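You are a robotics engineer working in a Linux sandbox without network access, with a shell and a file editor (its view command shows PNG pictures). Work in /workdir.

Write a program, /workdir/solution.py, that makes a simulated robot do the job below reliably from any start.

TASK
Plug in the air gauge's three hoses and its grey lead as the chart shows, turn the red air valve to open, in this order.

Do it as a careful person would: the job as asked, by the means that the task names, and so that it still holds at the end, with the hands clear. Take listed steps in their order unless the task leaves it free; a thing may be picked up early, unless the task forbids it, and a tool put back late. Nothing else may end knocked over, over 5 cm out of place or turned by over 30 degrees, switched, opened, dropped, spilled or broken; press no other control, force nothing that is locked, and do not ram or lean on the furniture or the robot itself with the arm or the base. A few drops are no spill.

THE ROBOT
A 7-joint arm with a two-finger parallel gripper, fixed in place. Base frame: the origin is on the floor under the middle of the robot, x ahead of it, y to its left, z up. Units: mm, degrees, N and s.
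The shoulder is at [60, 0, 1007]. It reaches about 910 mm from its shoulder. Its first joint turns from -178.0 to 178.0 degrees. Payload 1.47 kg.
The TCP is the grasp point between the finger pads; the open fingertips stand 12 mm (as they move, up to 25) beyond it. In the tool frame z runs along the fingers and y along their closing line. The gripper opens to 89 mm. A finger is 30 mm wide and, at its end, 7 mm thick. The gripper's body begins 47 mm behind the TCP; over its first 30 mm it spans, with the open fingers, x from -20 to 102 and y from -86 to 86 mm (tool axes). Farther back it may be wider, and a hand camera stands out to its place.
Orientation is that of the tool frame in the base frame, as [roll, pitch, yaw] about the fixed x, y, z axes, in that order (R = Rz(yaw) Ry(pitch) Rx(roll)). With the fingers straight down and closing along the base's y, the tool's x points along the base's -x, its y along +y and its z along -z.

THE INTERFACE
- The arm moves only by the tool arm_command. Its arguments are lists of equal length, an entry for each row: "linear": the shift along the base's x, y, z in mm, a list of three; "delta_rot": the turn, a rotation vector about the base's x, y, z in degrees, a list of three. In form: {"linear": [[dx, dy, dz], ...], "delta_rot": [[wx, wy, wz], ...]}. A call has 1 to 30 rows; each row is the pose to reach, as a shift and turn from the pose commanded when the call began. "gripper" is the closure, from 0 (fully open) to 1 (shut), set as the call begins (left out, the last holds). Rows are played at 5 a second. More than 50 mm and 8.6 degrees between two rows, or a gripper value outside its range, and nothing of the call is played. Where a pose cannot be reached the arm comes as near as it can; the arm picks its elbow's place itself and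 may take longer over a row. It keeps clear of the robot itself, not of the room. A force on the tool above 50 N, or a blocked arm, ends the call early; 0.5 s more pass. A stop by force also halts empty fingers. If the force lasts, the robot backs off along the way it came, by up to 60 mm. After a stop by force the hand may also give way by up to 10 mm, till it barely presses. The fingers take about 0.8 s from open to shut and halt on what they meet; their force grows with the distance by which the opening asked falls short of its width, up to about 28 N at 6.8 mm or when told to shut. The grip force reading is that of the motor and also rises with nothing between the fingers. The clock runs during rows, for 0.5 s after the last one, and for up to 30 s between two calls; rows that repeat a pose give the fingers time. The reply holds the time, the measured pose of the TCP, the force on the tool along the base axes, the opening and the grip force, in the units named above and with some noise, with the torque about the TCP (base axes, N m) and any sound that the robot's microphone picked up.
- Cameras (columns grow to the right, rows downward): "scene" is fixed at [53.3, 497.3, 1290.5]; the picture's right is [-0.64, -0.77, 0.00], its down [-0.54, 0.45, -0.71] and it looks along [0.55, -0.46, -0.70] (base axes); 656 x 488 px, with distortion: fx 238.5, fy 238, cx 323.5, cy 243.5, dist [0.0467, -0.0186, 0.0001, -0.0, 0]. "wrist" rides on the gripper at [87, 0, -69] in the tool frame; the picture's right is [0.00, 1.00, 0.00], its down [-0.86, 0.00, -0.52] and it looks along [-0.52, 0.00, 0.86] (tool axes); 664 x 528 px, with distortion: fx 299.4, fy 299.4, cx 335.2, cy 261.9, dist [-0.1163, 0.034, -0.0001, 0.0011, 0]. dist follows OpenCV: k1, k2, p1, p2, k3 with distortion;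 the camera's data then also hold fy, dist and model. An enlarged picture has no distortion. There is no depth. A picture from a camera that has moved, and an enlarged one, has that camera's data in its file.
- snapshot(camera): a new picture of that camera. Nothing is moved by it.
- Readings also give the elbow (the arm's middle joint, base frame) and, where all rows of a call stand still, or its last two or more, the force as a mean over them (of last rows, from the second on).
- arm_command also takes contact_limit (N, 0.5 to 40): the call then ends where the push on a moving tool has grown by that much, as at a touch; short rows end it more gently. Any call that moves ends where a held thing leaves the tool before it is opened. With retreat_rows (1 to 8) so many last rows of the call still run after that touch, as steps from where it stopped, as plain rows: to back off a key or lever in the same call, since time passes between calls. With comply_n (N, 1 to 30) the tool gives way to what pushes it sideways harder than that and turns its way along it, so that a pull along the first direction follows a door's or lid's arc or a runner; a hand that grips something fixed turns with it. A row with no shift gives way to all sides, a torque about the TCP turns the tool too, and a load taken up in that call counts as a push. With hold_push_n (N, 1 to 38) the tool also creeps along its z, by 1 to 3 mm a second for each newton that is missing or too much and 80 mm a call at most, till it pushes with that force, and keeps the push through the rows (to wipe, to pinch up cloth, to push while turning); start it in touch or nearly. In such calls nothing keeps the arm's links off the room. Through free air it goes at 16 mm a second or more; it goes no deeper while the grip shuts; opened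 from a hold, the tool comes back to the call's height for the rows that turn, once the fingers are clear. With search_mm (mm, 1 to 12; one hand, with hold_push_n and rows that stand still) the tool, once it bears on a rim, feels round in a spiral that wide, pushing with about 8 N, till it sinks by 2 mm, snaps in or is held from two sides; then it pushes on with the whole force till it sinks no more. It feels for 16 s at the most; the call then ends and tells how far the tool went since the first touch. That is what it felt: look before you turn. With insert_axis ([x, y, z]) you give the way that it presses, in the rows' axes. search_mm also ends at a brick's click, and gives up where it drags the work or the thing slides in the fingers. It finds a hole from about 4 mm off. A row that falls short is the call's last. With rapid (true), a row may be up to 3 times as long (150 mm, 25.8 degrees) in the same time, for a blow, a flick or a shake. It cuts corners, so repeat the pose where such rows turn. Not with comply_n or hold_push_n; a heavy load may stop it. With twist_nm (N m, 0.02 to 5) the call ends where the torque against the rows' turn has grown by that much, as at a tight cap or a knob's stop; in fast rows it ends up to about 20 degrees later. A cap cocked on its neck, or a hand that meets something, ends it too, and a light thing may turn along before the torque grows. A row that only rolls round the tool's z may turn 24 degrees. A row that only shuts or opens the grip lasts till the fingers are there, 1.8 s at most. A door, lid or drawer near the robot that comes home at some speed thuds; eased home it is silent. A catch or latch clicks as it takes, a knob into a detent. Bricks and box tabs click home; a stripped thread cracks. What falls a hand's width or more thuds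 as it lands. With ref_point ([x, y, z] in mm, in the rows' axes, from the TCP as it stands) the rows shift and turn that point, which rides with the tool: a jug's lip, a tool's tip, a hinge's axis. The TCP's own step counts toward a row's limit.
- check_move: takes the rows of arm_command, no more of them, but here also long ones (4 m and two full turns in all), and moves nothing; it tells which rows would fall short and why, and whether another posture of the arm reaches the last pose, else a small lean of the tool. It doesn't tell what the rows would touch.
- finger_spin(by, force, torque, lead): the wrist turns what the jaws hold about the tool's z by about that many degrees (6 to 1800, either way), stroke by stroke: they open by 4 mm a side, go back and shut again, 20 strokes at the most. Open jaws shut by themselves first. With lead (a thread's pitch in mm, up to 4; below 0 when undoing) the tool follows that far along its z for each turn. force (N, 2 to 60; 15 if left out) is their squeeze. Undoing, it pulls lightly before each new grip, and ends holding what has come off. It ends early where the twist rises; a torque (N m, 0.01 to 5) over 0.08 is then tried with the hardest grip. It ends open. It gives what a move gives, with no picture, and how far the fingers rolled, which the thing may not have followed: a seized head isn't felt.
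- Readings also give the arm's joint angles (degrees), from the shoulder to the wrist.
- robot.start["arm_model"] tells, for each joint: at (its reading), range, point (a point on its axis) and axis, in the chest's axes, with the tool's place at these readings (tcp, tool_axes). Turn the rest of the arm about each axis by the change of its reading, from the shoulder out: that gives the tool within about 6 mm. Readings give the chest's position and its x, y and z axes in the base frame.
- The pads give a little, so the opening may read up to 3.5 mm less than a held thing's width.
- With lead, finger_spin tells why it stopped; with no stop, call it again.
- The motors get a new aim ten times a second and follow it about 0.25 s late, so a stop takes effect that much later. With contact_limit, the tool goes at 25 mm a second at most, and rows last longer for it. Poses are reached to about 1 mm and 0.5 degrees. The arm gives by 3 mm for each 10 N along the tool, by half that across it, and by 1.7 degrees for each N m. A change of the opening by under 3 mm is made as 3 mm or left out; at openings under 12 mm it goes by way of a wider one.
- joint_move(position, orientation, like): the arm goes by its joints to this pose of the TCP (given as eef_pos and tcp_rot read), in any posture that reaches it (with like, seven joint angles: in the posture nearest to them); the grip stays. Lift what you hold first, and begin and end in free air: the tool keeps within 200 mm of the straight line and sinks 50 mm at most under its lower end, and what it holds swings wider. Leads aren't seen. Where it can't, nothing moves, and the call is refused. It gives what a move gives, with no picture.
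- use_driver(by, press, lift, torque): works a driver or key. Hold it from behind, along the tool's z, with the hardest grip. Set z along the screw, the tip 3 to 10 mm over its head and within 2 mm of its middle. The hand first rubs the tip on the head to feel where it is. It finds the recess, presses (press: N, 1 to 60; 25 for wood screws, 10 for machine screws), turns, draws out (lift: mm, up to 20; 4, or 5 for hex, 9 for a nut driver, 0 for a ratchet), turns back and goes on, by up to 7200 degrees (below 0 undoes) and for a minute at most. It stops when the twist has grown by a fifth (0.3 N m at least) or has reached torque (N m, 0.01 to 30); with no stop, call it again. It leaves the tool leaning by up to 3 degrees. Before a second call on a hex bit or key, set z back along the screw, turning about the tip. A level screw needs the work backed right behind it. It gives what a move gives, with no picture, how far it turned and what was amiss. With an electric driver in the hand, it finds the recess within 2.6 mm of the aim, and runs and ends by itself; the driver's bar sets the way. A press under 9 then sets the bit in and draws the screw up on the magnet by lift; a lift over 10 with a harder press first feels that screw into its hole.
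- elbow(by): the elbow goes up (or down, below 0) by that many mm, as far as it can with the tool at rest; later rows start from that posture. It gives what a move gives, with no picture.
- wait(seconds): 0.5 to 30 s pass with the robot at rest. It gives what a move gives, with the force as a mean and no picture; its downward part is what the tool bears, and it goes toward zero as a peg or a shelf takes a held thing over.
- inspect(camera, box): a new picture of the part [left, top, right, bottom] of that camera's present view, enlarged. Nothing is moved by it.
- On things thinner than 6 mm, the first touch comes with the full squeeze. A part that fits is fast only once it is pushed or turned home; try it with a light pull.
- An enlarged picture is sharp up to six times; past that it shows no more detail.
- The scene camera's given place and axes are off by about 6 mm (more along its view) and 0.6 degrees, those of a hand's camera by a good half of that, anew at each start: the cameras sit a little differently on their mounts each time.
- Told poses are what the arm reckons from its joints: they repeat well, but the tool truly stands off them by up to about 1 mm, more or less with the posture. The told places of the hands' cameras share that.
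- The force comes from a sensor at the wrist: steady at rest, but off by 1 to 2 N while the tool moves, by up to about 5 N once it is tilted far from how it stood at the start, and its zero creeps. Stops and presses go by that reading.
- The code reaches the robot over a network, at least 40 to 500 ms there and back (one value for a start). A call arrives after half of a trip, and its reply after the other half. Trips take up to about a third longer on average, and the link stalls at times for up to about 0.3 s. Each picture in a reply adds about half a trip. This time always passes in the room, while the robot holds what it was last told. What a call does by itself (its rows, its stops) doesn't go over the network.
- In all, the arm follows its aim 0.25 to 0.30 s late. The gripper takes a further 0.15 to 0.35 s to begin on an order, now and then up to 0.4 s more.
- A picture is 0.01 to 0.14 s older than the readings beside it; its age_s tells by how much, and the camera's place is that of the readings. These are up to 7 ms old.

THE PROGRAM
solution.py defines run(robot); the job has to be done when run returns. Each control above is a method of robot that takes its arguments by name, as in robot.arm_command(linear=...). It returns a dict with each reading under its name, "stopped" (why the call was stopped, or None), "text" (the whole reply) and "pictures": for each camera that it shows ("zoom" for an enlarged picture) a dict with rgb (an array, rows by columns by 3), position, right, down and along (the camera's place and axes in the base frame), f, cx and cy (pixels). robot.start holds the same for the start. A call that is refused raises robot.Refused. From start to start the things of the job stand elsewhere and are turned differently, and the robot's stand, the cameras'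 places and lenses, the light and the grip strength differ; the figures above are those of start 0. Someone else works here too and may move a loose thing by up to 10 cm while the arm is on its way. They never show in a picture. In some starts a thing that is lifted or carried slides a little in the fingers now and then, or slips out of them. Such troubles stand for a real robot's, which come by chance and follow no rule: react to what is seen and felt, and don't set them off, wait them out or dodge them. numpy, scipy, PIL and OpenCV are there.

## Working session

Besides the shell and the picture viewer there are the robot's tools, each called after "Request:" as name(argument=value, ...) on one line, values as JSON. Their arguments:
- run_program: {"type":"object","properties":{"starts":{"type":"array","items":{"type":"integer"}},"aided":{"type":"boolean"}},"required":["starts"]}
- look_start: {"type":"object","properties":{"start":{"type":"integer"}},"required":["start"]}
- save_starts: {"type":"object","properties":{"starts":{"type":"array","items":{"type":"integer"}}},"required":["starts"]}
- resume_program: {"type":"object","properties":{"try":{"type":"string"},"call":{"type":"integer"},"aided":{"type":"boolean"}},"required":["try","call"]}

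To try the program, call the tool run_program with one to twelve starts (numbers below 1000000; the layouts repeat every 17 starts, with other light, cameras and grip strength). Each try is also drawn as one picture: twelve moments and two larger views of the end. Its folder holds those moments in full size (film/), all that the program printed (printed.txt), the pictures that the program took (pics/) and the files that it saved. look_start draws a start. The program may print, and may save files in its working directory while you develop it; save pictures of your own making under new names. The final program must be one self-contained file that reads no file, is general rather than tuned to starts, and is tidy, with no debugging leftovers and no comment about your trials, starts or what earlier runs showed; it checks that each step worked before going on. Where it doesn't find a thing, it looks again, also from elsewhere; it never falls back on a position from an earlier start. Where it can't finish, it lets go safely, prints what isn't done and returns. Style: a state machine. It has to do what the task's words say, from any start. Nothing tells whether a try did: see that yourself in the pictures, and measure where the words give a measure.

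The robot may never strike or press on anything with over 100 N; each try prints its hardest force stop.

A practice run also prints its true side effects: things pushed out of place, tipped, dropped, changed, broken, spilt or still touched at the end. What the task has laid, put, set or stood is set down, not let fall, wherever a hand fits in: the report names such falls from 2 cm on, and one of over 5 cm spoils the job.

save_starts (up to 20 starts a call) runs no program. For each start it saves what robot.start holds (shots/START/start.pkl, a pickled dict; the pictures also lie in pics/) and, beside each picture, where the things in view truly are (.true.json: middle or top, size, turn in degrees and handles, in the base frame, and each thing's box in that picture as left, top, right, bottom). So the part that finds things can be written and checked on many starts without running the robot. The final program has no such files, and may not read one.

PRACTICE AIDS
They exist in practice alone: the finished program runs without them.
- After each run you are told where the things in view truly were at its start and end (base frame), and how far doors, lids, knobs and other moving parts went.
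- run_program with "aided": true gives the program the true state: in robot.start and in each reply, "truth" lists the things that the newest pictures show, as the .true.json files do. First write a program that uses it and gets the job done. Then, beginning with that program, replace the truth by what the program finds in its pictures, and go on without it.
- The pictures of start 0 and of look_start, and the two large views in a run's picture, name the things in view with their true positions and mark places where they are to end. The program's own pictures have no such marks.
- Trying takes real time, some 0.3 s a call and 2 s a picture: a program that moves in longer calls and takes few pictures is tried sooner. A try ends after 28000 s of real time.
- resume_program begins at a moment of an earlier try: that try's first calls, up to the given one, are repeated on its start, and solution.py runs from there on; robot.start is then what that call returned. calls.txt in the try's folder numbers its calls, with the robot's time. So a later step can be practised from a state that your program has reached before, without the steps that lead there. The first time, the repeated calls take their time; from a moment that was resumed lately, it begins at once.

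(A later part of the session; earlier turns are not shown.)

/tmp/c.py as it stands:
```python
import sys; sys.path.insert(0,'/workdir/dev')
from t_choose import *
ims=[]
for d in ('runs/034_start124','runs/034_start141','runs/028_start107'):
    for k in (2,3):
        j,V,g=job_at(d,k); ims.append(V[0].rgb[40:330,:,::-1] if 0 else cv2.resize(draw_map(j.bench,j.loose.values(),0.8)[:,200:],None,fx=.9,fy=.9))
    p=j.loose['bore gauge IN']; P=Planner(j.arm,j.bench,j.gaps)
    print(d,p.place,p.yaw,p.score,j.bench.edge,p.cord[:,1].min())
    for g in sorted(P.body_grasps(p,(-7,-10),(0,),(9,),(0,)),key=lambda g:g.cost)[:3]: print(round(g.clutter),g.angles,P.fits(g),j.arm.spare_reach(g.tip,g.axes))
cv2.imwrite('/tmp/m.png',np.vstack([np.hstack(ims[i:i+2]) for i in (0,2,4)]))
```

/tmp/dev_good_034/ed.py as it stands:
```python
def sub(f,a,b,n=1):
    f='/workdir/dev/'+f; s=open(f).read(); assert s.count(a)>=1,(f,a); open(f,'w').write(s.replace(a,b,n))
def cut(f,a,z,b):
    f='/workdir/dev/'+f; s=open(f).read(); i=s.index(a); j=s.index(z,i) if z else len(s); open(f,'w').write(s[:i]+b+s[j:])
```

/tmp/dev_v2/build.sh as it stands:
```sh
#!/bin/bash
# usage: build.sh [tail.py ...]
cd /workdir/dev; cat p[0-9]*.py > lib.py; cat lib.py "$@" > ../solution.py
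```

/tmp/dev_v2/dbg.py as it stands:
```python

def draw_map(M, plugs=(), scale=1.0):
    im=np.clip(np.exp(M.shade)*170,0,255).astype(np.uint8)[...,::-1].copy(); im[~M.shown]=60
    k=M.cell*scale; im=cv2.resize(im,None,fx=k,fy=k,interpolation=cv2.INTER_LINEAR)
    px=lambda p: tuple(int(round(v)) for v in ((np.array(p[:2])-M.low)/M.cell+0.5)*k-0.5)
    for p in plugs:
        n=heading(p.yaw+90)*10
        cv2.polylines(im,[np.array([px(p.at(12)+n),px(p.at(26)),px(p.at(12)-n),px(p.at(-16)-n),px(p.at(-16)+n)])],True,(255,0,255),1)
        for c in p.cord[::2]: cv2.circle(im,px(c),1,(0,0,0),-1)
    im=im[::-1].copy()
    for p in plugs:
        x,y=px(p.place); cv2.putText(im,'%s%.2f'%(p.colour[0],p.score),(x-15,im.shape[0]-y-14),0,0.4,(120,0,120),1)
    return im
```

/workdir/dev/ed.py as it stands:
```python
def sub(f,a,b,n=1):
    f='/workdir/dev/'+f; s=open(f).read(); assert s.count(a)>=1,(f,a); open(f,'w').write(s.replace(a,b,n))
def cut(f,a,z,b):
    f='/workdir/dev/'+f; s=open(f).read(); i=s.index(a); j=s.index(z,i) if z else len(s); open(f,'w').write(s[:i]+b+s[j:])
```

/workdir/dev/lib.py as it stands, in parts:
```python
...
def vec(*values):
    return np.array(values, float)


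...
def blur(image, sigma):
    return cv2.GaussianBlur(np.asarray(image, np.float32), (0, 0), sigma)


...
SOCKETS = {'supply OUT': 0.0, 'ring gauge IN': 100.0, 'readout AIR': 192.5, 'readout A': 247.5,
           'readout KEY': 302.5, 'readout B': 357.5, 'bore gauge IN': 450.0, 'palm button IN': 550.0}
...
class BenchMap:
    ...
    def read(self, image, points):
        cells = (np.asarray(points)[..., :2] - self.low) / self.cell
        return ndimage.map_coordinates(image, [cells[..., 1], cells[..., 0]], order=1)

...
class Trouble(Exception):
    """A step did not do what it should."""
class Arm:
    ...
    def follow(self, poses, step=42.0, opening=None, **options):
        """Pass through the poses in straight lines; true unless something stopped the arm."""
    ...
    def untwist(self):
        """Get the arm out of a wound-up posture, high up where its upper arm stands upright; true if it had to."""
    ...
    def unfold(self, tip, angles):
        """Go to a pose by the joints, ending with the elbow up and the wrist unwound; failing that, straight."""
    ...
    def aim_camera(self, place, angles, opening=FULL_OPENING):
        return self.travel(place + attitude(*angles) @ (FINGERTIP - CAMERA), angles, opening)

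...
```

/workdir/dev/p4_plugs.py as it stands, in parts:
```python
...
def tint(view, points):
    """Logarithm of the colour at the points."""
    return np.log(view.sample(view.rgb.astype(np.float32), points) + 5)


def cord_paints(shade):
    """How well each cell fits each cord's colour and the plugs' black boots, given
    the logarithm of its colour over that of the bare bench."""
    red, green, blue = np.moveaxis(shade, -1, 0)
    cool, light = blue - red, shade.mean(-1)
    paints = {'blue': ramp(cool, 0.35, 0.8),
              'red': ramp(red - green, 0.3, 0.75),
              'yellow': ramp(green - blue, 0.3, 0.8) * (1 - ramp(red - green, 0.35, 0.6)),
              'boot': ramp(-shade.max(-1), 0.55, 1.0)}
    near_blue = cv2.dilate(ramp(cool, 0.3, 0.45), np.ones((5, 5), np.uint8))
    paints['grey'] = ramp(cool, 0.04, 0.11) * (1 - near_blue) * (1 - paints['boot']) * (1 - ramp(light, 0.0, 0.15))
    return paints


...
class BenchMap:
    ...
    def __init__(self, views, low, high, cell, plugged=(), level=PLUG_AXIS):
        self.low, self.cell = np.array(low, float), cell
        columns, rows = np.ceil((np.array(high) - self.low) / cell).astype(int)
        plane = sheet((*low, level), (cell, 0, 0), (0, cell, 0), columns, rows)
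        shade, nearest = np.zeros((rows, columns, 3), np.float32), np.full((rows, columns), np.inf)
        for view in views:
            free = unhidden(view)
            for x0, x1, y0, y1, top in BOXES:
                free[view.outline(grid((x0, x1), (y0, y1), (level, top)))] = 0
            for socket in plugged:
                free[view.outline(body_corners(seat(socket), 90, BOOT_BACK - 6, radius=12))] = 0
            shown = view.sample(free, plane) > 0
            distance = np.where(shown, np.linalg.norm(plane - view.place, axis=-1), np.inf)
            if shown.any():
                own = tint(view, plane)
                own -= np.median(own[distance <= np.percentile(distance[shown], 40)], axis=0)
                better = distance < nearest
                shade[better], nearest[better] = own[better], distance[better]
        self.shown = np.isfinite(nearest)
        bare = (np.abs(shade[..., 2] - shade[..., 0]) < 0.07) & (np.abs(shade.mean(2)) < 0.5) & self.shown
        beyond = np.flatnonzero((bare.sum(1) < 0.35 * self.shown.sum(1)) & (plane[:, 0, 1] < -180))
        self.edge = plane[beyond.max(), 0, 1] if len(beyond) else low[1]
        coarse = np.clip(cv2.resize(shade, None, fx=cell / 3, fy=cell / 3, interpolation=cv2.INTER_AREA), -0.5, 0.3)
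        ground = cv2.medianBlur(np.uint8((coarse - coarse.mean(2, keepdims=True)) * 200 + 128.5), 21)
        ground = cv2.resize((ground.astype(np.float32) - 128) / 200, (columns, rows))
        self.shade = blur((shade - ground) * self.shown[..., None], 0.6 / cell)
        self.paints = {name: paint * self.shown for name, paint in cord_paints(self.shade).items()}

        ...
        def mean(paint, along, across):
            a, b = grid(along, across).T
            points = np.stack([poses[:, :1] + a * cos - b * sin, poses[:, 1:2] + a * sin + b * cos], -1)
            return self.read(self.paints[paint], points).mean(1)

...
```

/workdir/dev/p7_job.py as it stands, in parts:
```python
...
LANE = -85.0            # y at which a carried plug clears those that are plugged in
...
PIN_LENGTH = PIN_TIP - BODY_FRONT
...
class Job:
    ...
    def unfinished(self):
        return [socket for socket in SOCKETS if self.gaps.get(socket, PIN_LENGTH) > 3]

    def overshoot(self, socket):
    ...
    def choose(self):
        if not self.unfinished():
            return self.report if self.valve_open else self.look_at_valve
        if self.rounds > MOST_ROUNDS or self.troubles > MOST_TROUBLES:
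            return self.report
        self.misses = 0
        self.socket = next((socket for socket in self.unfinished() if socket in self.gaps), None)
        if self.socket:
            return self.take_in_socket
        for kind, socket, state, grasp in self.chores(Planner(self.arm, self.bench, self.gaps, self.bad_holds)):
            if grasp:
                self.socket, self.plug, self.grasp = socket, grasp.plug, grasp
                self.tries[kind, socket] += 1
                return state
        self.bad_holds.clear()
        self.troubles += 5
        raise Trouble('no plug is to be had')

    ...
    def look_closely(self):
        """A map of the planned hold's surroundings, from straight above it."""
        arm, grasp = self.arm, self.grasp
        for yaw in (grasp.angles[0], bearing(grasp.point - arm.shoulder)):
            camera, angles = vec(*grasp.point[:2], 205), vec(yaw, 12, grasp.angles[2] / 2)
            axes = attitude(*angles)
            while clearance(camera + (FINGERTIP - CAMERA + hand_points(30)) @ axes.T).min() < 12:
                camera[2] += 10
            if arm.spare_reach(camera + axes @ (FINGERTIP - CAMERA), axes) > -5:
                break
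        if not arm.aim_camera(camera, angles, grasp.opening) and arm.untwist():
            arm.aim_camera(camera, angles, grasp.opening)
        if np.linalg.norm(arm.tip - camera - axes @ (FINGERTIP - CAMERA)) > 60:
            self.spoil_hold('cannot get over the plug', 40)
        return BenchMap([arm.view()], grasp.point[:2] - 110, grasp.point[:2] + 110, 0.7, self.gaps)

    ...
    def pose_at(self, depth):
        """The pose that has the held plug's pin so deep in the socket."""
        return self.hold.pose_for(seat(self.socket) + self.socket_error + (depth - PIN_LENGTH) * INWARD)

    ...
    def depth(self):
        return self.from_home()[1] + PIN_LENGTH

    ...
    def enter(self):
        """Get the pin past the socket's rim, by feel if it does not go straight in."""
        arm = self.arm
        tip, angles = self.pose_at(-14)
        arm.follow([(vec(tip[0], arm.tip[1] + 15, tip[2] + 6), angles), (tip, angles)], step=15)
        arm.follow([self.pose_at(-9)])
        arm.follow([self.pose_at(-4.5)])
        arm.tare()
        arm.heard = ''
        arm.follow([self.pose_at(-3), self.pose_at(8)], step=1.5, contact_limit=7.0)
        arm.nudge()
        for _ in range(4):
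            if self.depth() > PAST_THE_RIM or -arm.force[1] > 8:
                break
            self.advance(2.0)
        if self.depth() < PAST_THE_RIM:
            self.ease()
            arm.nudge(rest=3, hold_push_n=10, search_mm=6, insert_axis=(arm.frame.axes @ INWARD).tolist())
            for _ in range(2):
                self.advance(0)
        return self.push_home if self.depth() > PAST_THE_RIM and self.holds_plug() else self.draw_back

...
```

View /tmp/m.png

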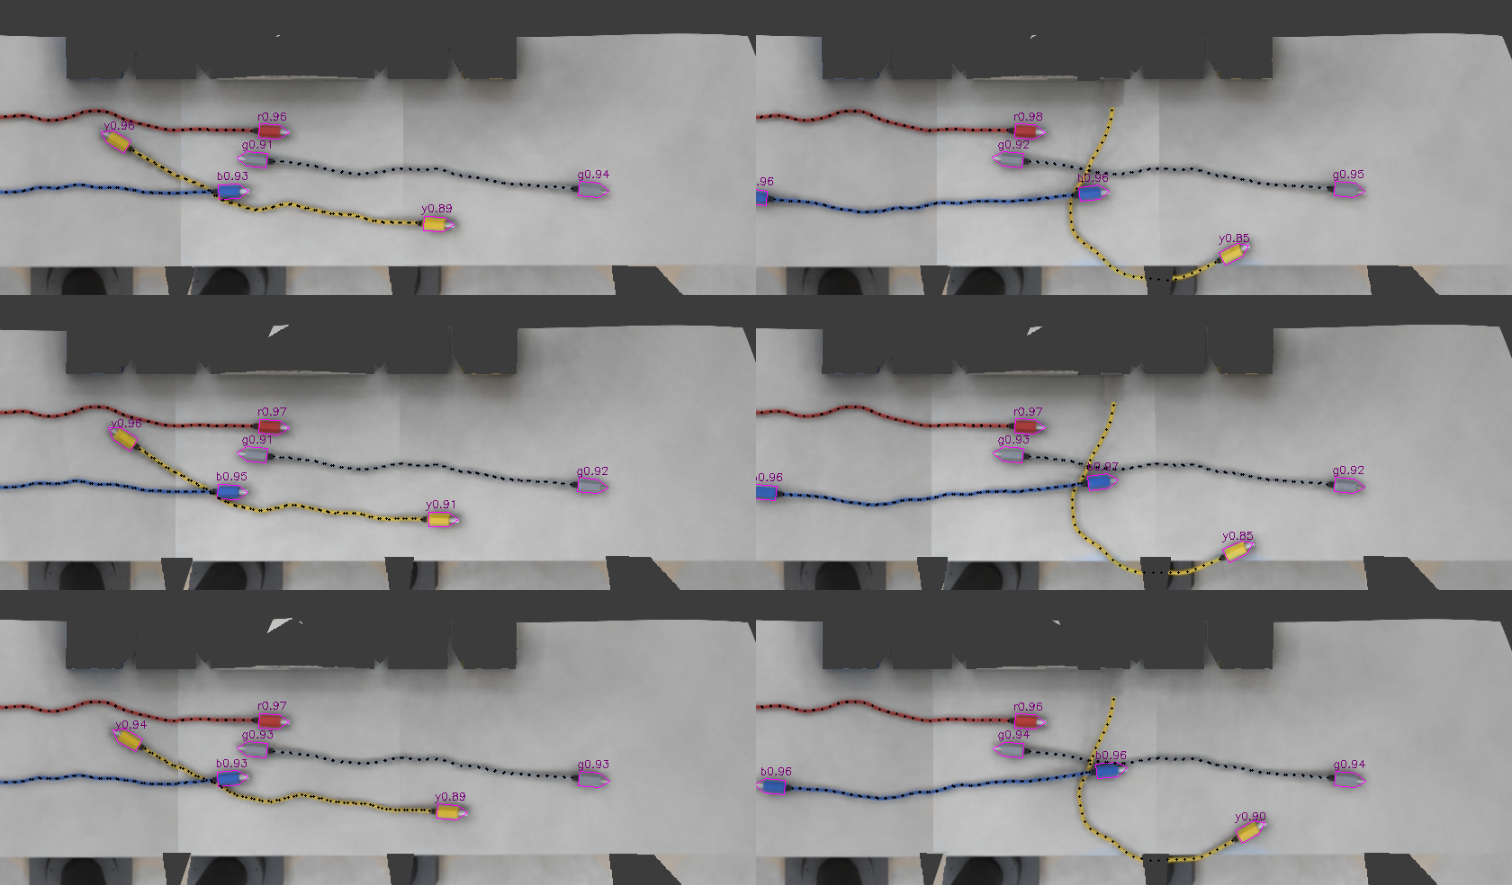

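```bash
cd /workdir && python3 - <<'E'
import sys; sys.path.insert(0,'dev')
from ed import *
sub('p4_plugs.py','''            if shown.any():
                own = tint(view, plane)
                own -= np.median(own[distance <= np.percentile(distance[shown], 40)], axis=0)
''','''            on_top = shown & (plane[..., 1] > max(low[1], min(-235, high[1] - 60)))
            if on_top.any():
                own = tint(view, plane)
                own -= np.median(own[on_top & (distance <= np.percentile(distance[on_top], 40))], axis=0)
''')
sub('p4_plugs.py','''        coarse = np.clip(cv2.resize(shade, None, fx=cell / 3, fy=cell / 3, interpolation=cv2.INTER_AREA), -0.5, 0.3)
''','''        top = shade * (plane[..., 1:2] > self.edge + 4)
        coarse = np.clip(cv2.resize(top, None, fx=cell / 3, fy=cell / 3, interpolation=cv2.INTER_AREA), -0.5, 0.3)
''')
E
dev/build.sh dbg.py x_full.py; sed -i 's/^cv2.imwrite.*//' /tmp/c.py; cat >> /tmp/c.py <<'E'
    ims[-2]=np.uint8(np.dstack([j.bench.paints[c] for c in ('grey','yellow','red')])[::-1,500:900]*255)
cv2.imwrite('/tmp/m.png',np.hstack(ims[::2]))
E
python3 /tmp/c.py; n=$(grep -n "== enter" runs/034_start115/log.txt | sed -n 2p | cut -d: -f1); sed -n "$((n-3)),$((n+22))p" runs/034_start115/log.txt | sed 's/ J \[[^]]*\]//' | cut -c1-160
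```

```text
runs/034_start124 [ 531.108 -242.982    7.35 ] 27.400000000000006 0.86669236 -261.25 -278.24539801437845
0 [27.4  9.   0. ] True 203.73800898130565
0 [27.4  9.   0. ] True 206.70318926291833
0 [27.4  9.   0. ] True 204.18116577769757
runs/034_start141 [ 536.82 -246.4     7.35] 24.666666666666657 0.8841491 -261.25 -276.3395957018618
0 [24.66666667  9.          0.        ] True 201.75820125190103
0 [24.66666667  9.          0.        ] True 204.70291226923462
0 [24.66666667  9.          0.        ] True 202.31908295915036
runs/028_start107 [ 553.91 -226.23    7.35] 29.666666666666657 0.8967706 -262.5 -266.0776287572974
0 [29.66666667  9.          0.        ] True 176.38018557281487
0 [29.66666667  9.          0.        ] True 179.36012610109123
0 [29.66666667  9.          0.        ] True 176.71431257477718
  #185 t332 [302.1 -90.4 49.8] [89.7 9.1 0.1] F [0.0 0.4 0.3] w 16.7  
== take_aim
   fit [7.1 -0.8 -2.9 9.9 0.3 0.1] 0.7 guess [6.8 0.0 -4.1] 8.9
== enter
  #187 t334 [303.6 -69.0 40.2] [89.7 9.3 -0.4] F [-0.3 0.6 0.2] w 16.7   out of reach, approached as far as the arm can: row 3 (row 3: joint 1 at its end (1 is 
  #188 t335 [303.6 -69.1 40.4] [89.7 9.3 -0.4] F [-0.3 0.7 0.4] w 16.7   out of reach, approached as far as the arm can: row 1 (row 1: joint 1 at its end (1 is 
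  #189 t336 [303.6 -69.1 40.4] [89.7 9.3 -0.4] F [-0.3 0.6 0.4] w 16.7   out of reach, approached as far as the arm can: row 1 (row 1: joint 1 at its end (1 is 
  #190 t337 [303.6 -69.1 40.4] [89.7 9.3 -0.4] F [-0.3 0.6 0.4] w 16.7  
  #191 t338 [303.5 -67.2 40.2] [89.7 9.6 -0.0] F [-0.1 -0.1 -0.1] w 16.5   out of reach, approached as far as the arm can: row 3 (row 3: joint 1 at its end (1 i
  #192 t340 [303.6 -67.3 40.2] [89.7 9.6 -0.0] F [-0.1 -0.1 -0.0] w 16.5  
  #193 t341 [305.2 -67.3 41.0] [89.7 9.6 -0.0] F [0.1 -0.1 -0.0] w 16.5  
  #194 t342 [305.2 -67.3 41.0] [89.7 9.6 -0.0] F [-0.1 0.0 -0.1] w 16.5   out of reach, approached as far as the arm can: row 1 (row 1: joint 1 at its end (1 is
  #195 t343 [306.7 -67.0 41.3] [89.2 9.7 0.0] F [-0.1 0.1 -0.2] w 16.5  
  #196 t344 [307.4 -65.9 41.5] [89.7 9.7 0.0] F [-0.3 0.1 -0.2] w 16.5  
  #197 t357 [307.3 -65.9 41.4] [89.7 9.7 0.0] F [-0.2 -0.1 -0.1] w 16.5   out of reach, approached as far as the arm can: row 1, 2, 3, 4 (row 1: joint 1 at its 
  #198 t358 [309.1 -67.4 41.1] [89.3 9.7 0.0] F [-0.1 -0.1 -0.1] w 16.5  
  #199 t360 [310.0 -68.1 41.0] [89.3 9.7 0.0] F [-0.2 0.0 -0.2] w 16.5  
== draw_back
  #200 t360 [310.1 -68.1 41.0] [89.2 9.7 0.0] F [-0.2 0.0 -0.2] w 16.5   out of reach, approached as far as the arm can: row 1 (row 1: joint 1 at its end (1 is 
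  #201 t362 [303.6 -91.7 51.6] [89.8 9.0 -0.1] F [-0.2 0.0 -0.0] w 16.5  
== take_aim
   fit [7.1 -0.9 -3.0 10.2 0.1 -0.2] 0.69 guess [7.1 -0.8 -2.9] 9.4
== enter
  #203 t364 [303.7 -66.3 40.0] [90.3 9.8 -0.1] F [-0.3 -0.1 -0.0] w 16.5   out of reach, approached as far as the arm can: row 4 (row 4: joint 1 at its end (1 i
  #204 t365 [303.8 -66.3 40.0] [90.3 9.8 -0.1] F [-0.2 0.0 -0.0] w 16.5   out of reach, approached as far as the arm can: row 1 (row 1: joint 1 at its end (1 is
  #205 t366 [303.8 -66.3 40.0] [90.3 9.8 -0.1] F [-0.3 -0.1 -0.0] w 16.5   out of reach, approached as far as the arm can: row 1 (row 1: joint 1 at its end (1 i
```

View /tmp/m.png

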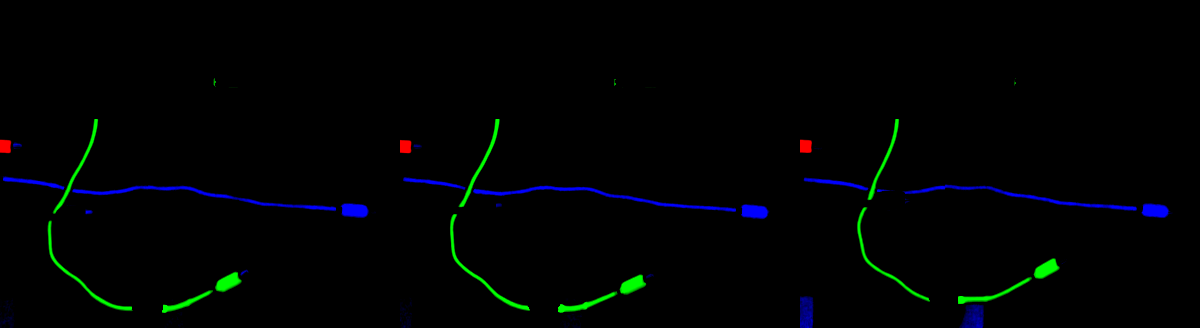

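```bash
cd /workdir && python3 - <<'E'
import sys; sys.path.insert(0,'dev')
from ed import *
cut('p4_plugs.py','        top = shade * (plane','        self.shade = blur(','''        on_top = plane[..., 1:2] > self.edge + 4
        ground = np.where(on_top, colour_cast(shade * on_top, cell), colour_cast(shade, cell))
''')
sub('p4_plugs.py','''def cord_paints(shade):''','''def colour_cast(shade, cell):
    """The hue that each cell has in common with its surroundings."""
    coarse = np.clip(cv2.resize(shade, None, fx=cell / 3, fy=cell / 3, interpolation=cv2.INTER_AREA), -0.5, 0.3)
    cast = cv2.medianBlur(np.uint8((coarse - coarse.mean(2, keepdims=True)) * 200 + 128.5), 21)
    return cv2.resize((cast.astype(np.float32) - 128) / 200, shade.shape[1::-1])


def cord_paints(shade):''')
sub('p4_plugs.py','''            on_top = shown & (plane[..., 1] > max(low[1], min(-235, high[1] - 60)))
            if on_top.any():
                own = tint(view, plane)
                own -= np.median(own[on_top & (distance <= np.percentile(distance[on_top], 40))], axis=0)
''','''            inside = shown & (plane[..., 1] > min(-235, high[1] - 60))
            if inside.any():
                own = tint(view, plane)
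                own -= np.median(own[inside & (distance <= np.percentile(distance[inside], 40))], axis=0)
''')
E
dev/build.sh dbg.py x_full.py; sed -n '/#172 /,/#188 /p' runs/034_start115/log.txt | sed 's/ F \[[^]]*\]//' | cut -c1-110;  grep -l "joint . at its end" runs/028*/log.txt runs/034*/log.txt | while read f; do echo $f $(grep -o "joint . at its end" $f | sort | uniq -c); done; grep -c shake_off runs/0{28,34}*/log.txt | grep -v ":0"; grep -h -B1 "out of reach, app" runs/0{28,34}*/log.txt | grep -v "joint 1" | grep -o "== [a-z_]*\|(row [0-9]*: .\{25\}" | sed 's/row [0-9]*//' | sort | uniq -c | sort -rn | head
```

```text
  #172 t310 [579.7 -172.3 225.7] [90.0 15.8 0.3] w 88.9  J [61 43 -51 68 48 80 -78] 
  #174 t312 [269.9 -172.5 225.4] [90.0 16.3 -0.2] w 88.9  J [108 -22 -49 132 -11 49 -24] 
  #176 t315 [-39.8 -173.1 226.3] [89.9 16.0 -0.1] w 88.9  J [114 -28 -10 144 -12 49 21] 
   edge -262.5 gaps [-0.1] {'supply OUT': ('[-268 -157]', 175, 0.96), 'readout AIR': ('[194 -129]', 6, 0.97), 
== choose
== pick readout KEY grey [141 -217] 194 arc 0 [194 9 0] open 28 clutter 0
  #178 t320 [211.1 -198.2 94.4] [194.6 11.9 0.2] w 28.4  J [160 -25 -97 130 -19 57 -118] 
  #181 t322 [148.2 -214.5 26.9] [194.6 8.9 0.1] w 28.4  J [168 -21 -102 144 -22 39 -110] 
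  #182 t323 [148.6 -215.0 26.9] [194.6 8.9 0.1] w 28.4  J [168 -21 -102 144 -22 39 -111] 
  #183 t326 [147.6 -215.0 1.9] [194.6 8.9 0.0] w 28.4  J [174 -28 -109 144 -33 38 -103] stopped in row 11: the
  #184 t328 [147.6 -215.0 2.2] [194.6 8.9 0.0] w 16.5  J [174 -28 -109 144 -33 38 -103] 
== carry readout KEY grey [142 -216] 195 arc 0 [195 9 0] open 28 clutter 0
  #185 t332 [302.1 -90.4 49.8] [89.7 9.1 0.1] w 16.7  J [175 -53 -107 115 -61 53 7] 
== take_aim
   fit [7.1 -0.8 -2.9 9.9 0.3 0.1] 0.7 guess [6.8 0.0 -4.1] 8.9
== enter
  #187 t334 [303.6 -69.0 40.2] [89.7 9.3 -0.4] w 16.7  J [175 -81 -91 109 -85 77 15]  out of reach, approached
  #188 t335 [303.6 -69.1 40.4] [89.7 9.3 -0.4] w 16.7  J [175 -81 -91 109 -85 77 15]  out of reach, approached
runs/028_start101/log.txt 1 joint 1 at its end
runs/028_start103/log.txt 1 joint 1 at its end
runs/028_start104/log.txt 1 joint 1 at its end
runs/034_start113/log.txt 1 joint 1 at its end
runs/034_start115/log.txt 21 joint 1 at its end
runs/034_start120/log.txt 1 joint 1 at its end
      8 (: the arm is stretched; sho
      3 == enter
      2 == draw_back
      2 (: the arm would meet the ro
      1 == touch_bench
      1 == lay_in
```

```bash
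cd /workdir && python3 - <<'E'
import glob,re
tot=0
for f in sorted(glob.glob('runs/028*/log.txt')+glob.glob('runs/034*/log.txt')):
    L=open(f).read().splitlines(); st=''
    for k,l in enumerate(L):
        if l.startswith('=='): st=l[3:40]; first=True; continue
        m=re.search(r'J \[([^]]*)\]',l)
        if not m: continue
        J=list(map(float,m.group(1).split()))
        if first and st[:4] in('pick','shif','haul'):
            tot+=1
            if not(abs(J[0])<140 and abs(J[2])<70 and abs(J[4])<90 and J[5]>0): print(f[5:17],st,J)
        first=False
        if 'out of reach' in l and '115' not in f: print('   ',f[5:17],st[:16],l[:45],J,l[l.index('out of reach')+45:][:60])
print(tot)
E
```

```text
    028_start101 survey   #10 t25 [486.3 -141.0 110.9] [74.5 38.2 3.1 [-175.0, -62.0, 91.0, 123.0, 103.0, 87.0, -106.0] n: row 13 (row 13: joint 1 at its end (1 is at the shoulder)
    028_start103 survey   #10 t24 [487.9 -142.0 110.1] [73.0 38.1 3.5 [-175.0, -63.0, 92.0, 124.0, 105.0, 85.0, -104.0] n: row 13 (row 13: joint 1 at its end (1 is at the shoulder)
028_start103 pick readout AIR blue [188 -145] 2 ar [-92.0, -97.0, 73.0, 151.0, 73.0, 93.0, 24.0]
    028_start104 survey   #10 t26 [488.1 -142.4 110.2] [74.1 38.5 3.1 [-175.0, -68.0, 90.0, 124.0, 108.0, 89.0, -105.0] n: row 13 (row 13: joint 1 at its end (1 is at the shoulder)
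028_start104 shift readout B yellow [201 -183] 184 [88.0, 68.0, -109.0, 158.0, 61.0, 65.0, 16.0]
028_start105 pick readout A red [218 -109] -21 arc [118.0, 54.0, -89.0, 124.0, 47.0, 65.0, 70.0]
028_start110 pick readout A red [246 -85] -2 arc 0 [150.0, 45.0, -85.0, 127.0, 43.0, 52.0, 42.0]
    028_start110 haul bore gauge    #390 t638 [635.1 -123.8 73.8] [-2.4 9.1 0.1 [33.0, 74.0, -3.0, 24.0, -2.0, 75.0, 36.0] n: row 5 (row 5: the arm is stretched; short by 23.0 mm and 
    028_start110 lay_in   #391 t639 [634.1 -120.8 72.6] [28.6 7.7 0.0 [31.0, 74.0, 1.0, 23.0, -1.0, 75.0, 3.0] n: row 5 (row 5: the arm is stretched; short by 2.0 mm and 3
    028_start110 let_go   #397 t649 [630.9 -123.3 108.2] [28.5 7.8 0. [31.0, 71.0, 1.0, 22.0, -1.0, 79.0, 3.0] n: row 5 (row 5: the arm is stretched; short by 21.0 mm and 
    034_start113 survey   #15 t32 [488.4 -142.2 111.1] [75.5 38.5 2.8 [-175.0, -67.0, 90.0, 123.0, 107.0, 90.0, -105.0] n: row 14 (row 14: joint 1 at its end (1 is at the shoulder)
    034_start113 touch_bench   #27 t53 [180.4 -200.4 65.8] [90.0 9.1 0.3]  [-95.0, -56.0, 67.0, 163.0, 68.0, 62.0, -83.0] n: row 8 (row 8: the arm would meet the robot's body; short 
    034_start114 look   #60 t121 [619.5 -129.4 196.1] [90.3 18.8 0. [30.0, 64.0, -22.0, 23.0, 37.0, 87.0, -69.0] n: row 3 (row 3: the arm is stretched; short by 31.0 mm and 
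    034_start114 look   #115 t204 [617.8 -109.4 183.0] [89.9 20.0 - [33.0, 68.0, -37.0, 22.0, 53.0, 87.0, -70.0] n: row 6 (row 6: the arm is stretched; short by 22.0 mm and 
    034_start114 look   #140 t246 [618.1 -110.6 181.1] [89.9 19.9 0 [31.0, 66.0, -21.0, 23.0, 38.0, 85.0, -68.0] n: row 6 (row 6: the arm is stretched; short by 22.0 mm and 
    034_start114 look   #164 t288 [619.5 -130.0 195.7] [90.2 18.7 0 [28.0, 65.0, -17.0, 21.0, 33.0, 87.0, -68.0] n: row 3 (row 3: the arm is stretched; short by 32.0 mm and 
    034_start114 look   #197 t343 [617.8 -110.7 181.3] [90.1 20.1 0 [31.0, 68.0, -30.0, 21.0, 46.0, 87.0, -68.0] n: row 6 (row 6: the arm is stretched; short by 22.0 mm and 
034_start115 pick readout KEY grey [141 -217] 194  [160.0, -25.0, -97.0, 130.0, -19.0, 57.0, -118.0]
    034_start120 survey   #15 t33 [488.2 -143.8 109.6] [75.9 38.7 2.6 [-175.0, -68.0, 90.0, 125.0, 108.0, 91.0, -107.0] n: row 14 (row 14: joint 1 at its end (1 is at the shoulder)
034_start120 pick readout AIR blue [187 -146] 2 ar [-90.0, -95.0, 73.0, 152.0, 72.0, 92.0, 25.0]
    034_start123 shift supply OUT   #71 t145 [-110.0 -199.0 15.9] [189.6 0.3 -0 [113.0, -1.0, 2.0, 155.0, 1.0, 26.0, -76.0] n: row 3 (row 3: the arm would meet the robot's body; short 
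034_start124 shift bore gauge IN yellow [531 -243] [63.0, 11.0, -70.0, 131.0, 28.0, 52.0, -122.0]
034_start141 shift readout KEY grey [147 -121] 182 [-64.0, -32.0, 100.0, 128.0, 27.0, 48.0, 66.0]
306
```

```bash
cd /workdir && python3 - <<'E'
import sys; sys.path.insert(0,'dev')
from ed import *
sub('p7_job.py','''        if not arm.aim_camera(camera, angles, grasp.opening) and arm.untwist():
            arm.aim_camera(camera, angles, grasp.opening)
''','''        arm.aim_camera(camera, angles, grasp.opening)
        if arm.untwist():
            arm.unfold(vec(camera[0], min(camera[1], LANE), 280), (90, 10, 0))
            arm.aim_camera(camera, angles, grasp.opening)
''')
sub('p7_job.py','''        arm.follow([self.pose_at(-4.5)])
''','''        arm.follow([self.pose_at(-4.5)])
        if self.depth() < -10:
            raise Trouble('the arm does not get to the socket')
''')
sub('p7_job.py','''        return [socket for socket in SOCKETS if self.gaps.get(socket, PIN_LENGTH) > 3]
''','''        """Sockets with no plug home; one that has been pushed again may seem to stand out a little more."""
        return [socket for socket in SOCKETS
                if self.gaps.get(socket, PIN_LENGTH) > min(3 + self.tries['push', socket], 4.5)]
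''')
sub('p7_job.py','''        if self.socket:
            return self.take_in_socket
''','''        if self.socket:
            self.tries['push', self.socket] += 1
            return self.take_in_socket
''')
import glob,re,numpy as np
G=[]
for f in sorted(glob.glob('runs/028*/log.txt')+glob.glob('runs/034*/log.txt')):
    for l in open(f):
        m=re.search(r'gaps \[([^]]*)\]',l)
        if m: G+=list(map(float,m.group(1).split()))
print(len(G),np.percentile(G,[0,1,50,95,99,100]))
E
grep -n -B1 "== push_home" runs/034_start128/log.txt | grep "#" | cut -c1-75; grep "== pick" runs/034_start128/log.txt | cut -c1-30
```

```text
1176 [-3.5 -2.7 -0.2  0.8  1.2  1.9]
69-  #69 t131 [355.1 -32.8 39.5] [90.2 8.7 0.1] F [-1.5 -6.6 1.1] w 15.0 d 
119-  #113 t194 [300.7 -27.2 35.2] [90.2 8.8 -0.0] F [-0.5 -3.0 -0.1] w 16.
165-  #153 t253 [246.0 -24.3 35.4] [90.4 8.6 -0.1] F [-0.2 -3.5 0.7] w 16.4
233-  #213 t345 [191.1 -27.8 35.1] [90.6 8.6 -0.2] F [-0.1 -4.4 1.4] w 16.4
281-  #255 t406 [98.0 -26.5 35.3] [89.9 8.8 0.0] F [-0.1 -3.3 0.9] w 16.4 d
325-  #293 t460 [-1.9 -28.5 35.6] [90.0 8.6 -0.2] F [-0.2 3.2 -2.0] w 16.4 
395-  #355 t554 [448.4 -26.9 35.3] [89.9 8.7 0.0] F [-1.2 -5.8 1.0] w 16.4 
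445-  #399 t617 [549.5 -25.7 35.5] [90.5 9.3 -10.4] F [-1.7 -5.9 0.9] w 16.
== pick readout B yellow [324 
== pick readout KEY grey [114 
== pick readout A red [211 -76
== pick readout AIR blue [213 
== pick ring gauge IN red [-11
== pick supply OUT blue [-104 
== pick bore gauge IN yellow [
== pick palm button IN grey [6
```

```bash
cd /workdir && ls dev runs | head -120 && wc -l dev/p*.py
```

```text
dev:
base0.py
build.sh
cam.py
dbg.py
ed.py
frames.json
inhand_data.py
ins.py
layouts.py
lib.py
maps.py
mkres.py
mont.py
p1_geom.py
p2_bench.py
p3_survey.py
p4_plugs.py
p4z_inhand.py
p5_arm.py
p6_plan.py
p7_job.py
pr.sh
t_ba.py
t_choose.py
t_col.py
t_hand.py
t_plug.py
t_row.py
t_row2.py
t_run.py
t_seat.py
t_shape.py
t_sock.py
x_cord.py
x_full.py
x_over.py
x_res.py
x_res_haul.py
x_survey.py

runs:
002_start1
003_start1
004_start1
005_start1
006_start1
007_start5
008_start5
009_start13
010_start13
011_start3
011_start6
011_start7
011_start8
012_start3
012_start7
013_start1
013_start3
013_start6
013_start7
014_start0
014_start1
014_start3
014_start6
015_start0
015_start10
015_start13
015_start15
015_start4
015_start6
016_start0
017_start4
018_start11
018_start12
018_start14
018_start16
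018_start18
018_start2
018_start20
018_start22
018_start7
018_start8
018_start9
019_start22
020_start22
021_start22
022_start22
023_start22
024_start22
025_start22
026_start22
027_start18
028_start100
028_start101
028_start102
028_start103
028_start104
028_start105
028_start106
028_start107
028_start108
028_start109
028_start110
028_start111
032_start101
032_start107
032_start108
032_start109
032_start110
033_start101
033_start107
033_start108
034_start112
034_start113
034_start114
034_start115
034_start116
034_start120
034_start123
  158 dev/p1_geom.py
   88 dev/p2_bench.py
   83 dev/p3_survey.py
  185 dev/p4_plugs.py
  101 dev/p4z_inhand.py
  193 dev/p5_arm.py
  171 dev/p6_plan.py
  659 dev/p7_job.py
 1638 total
```

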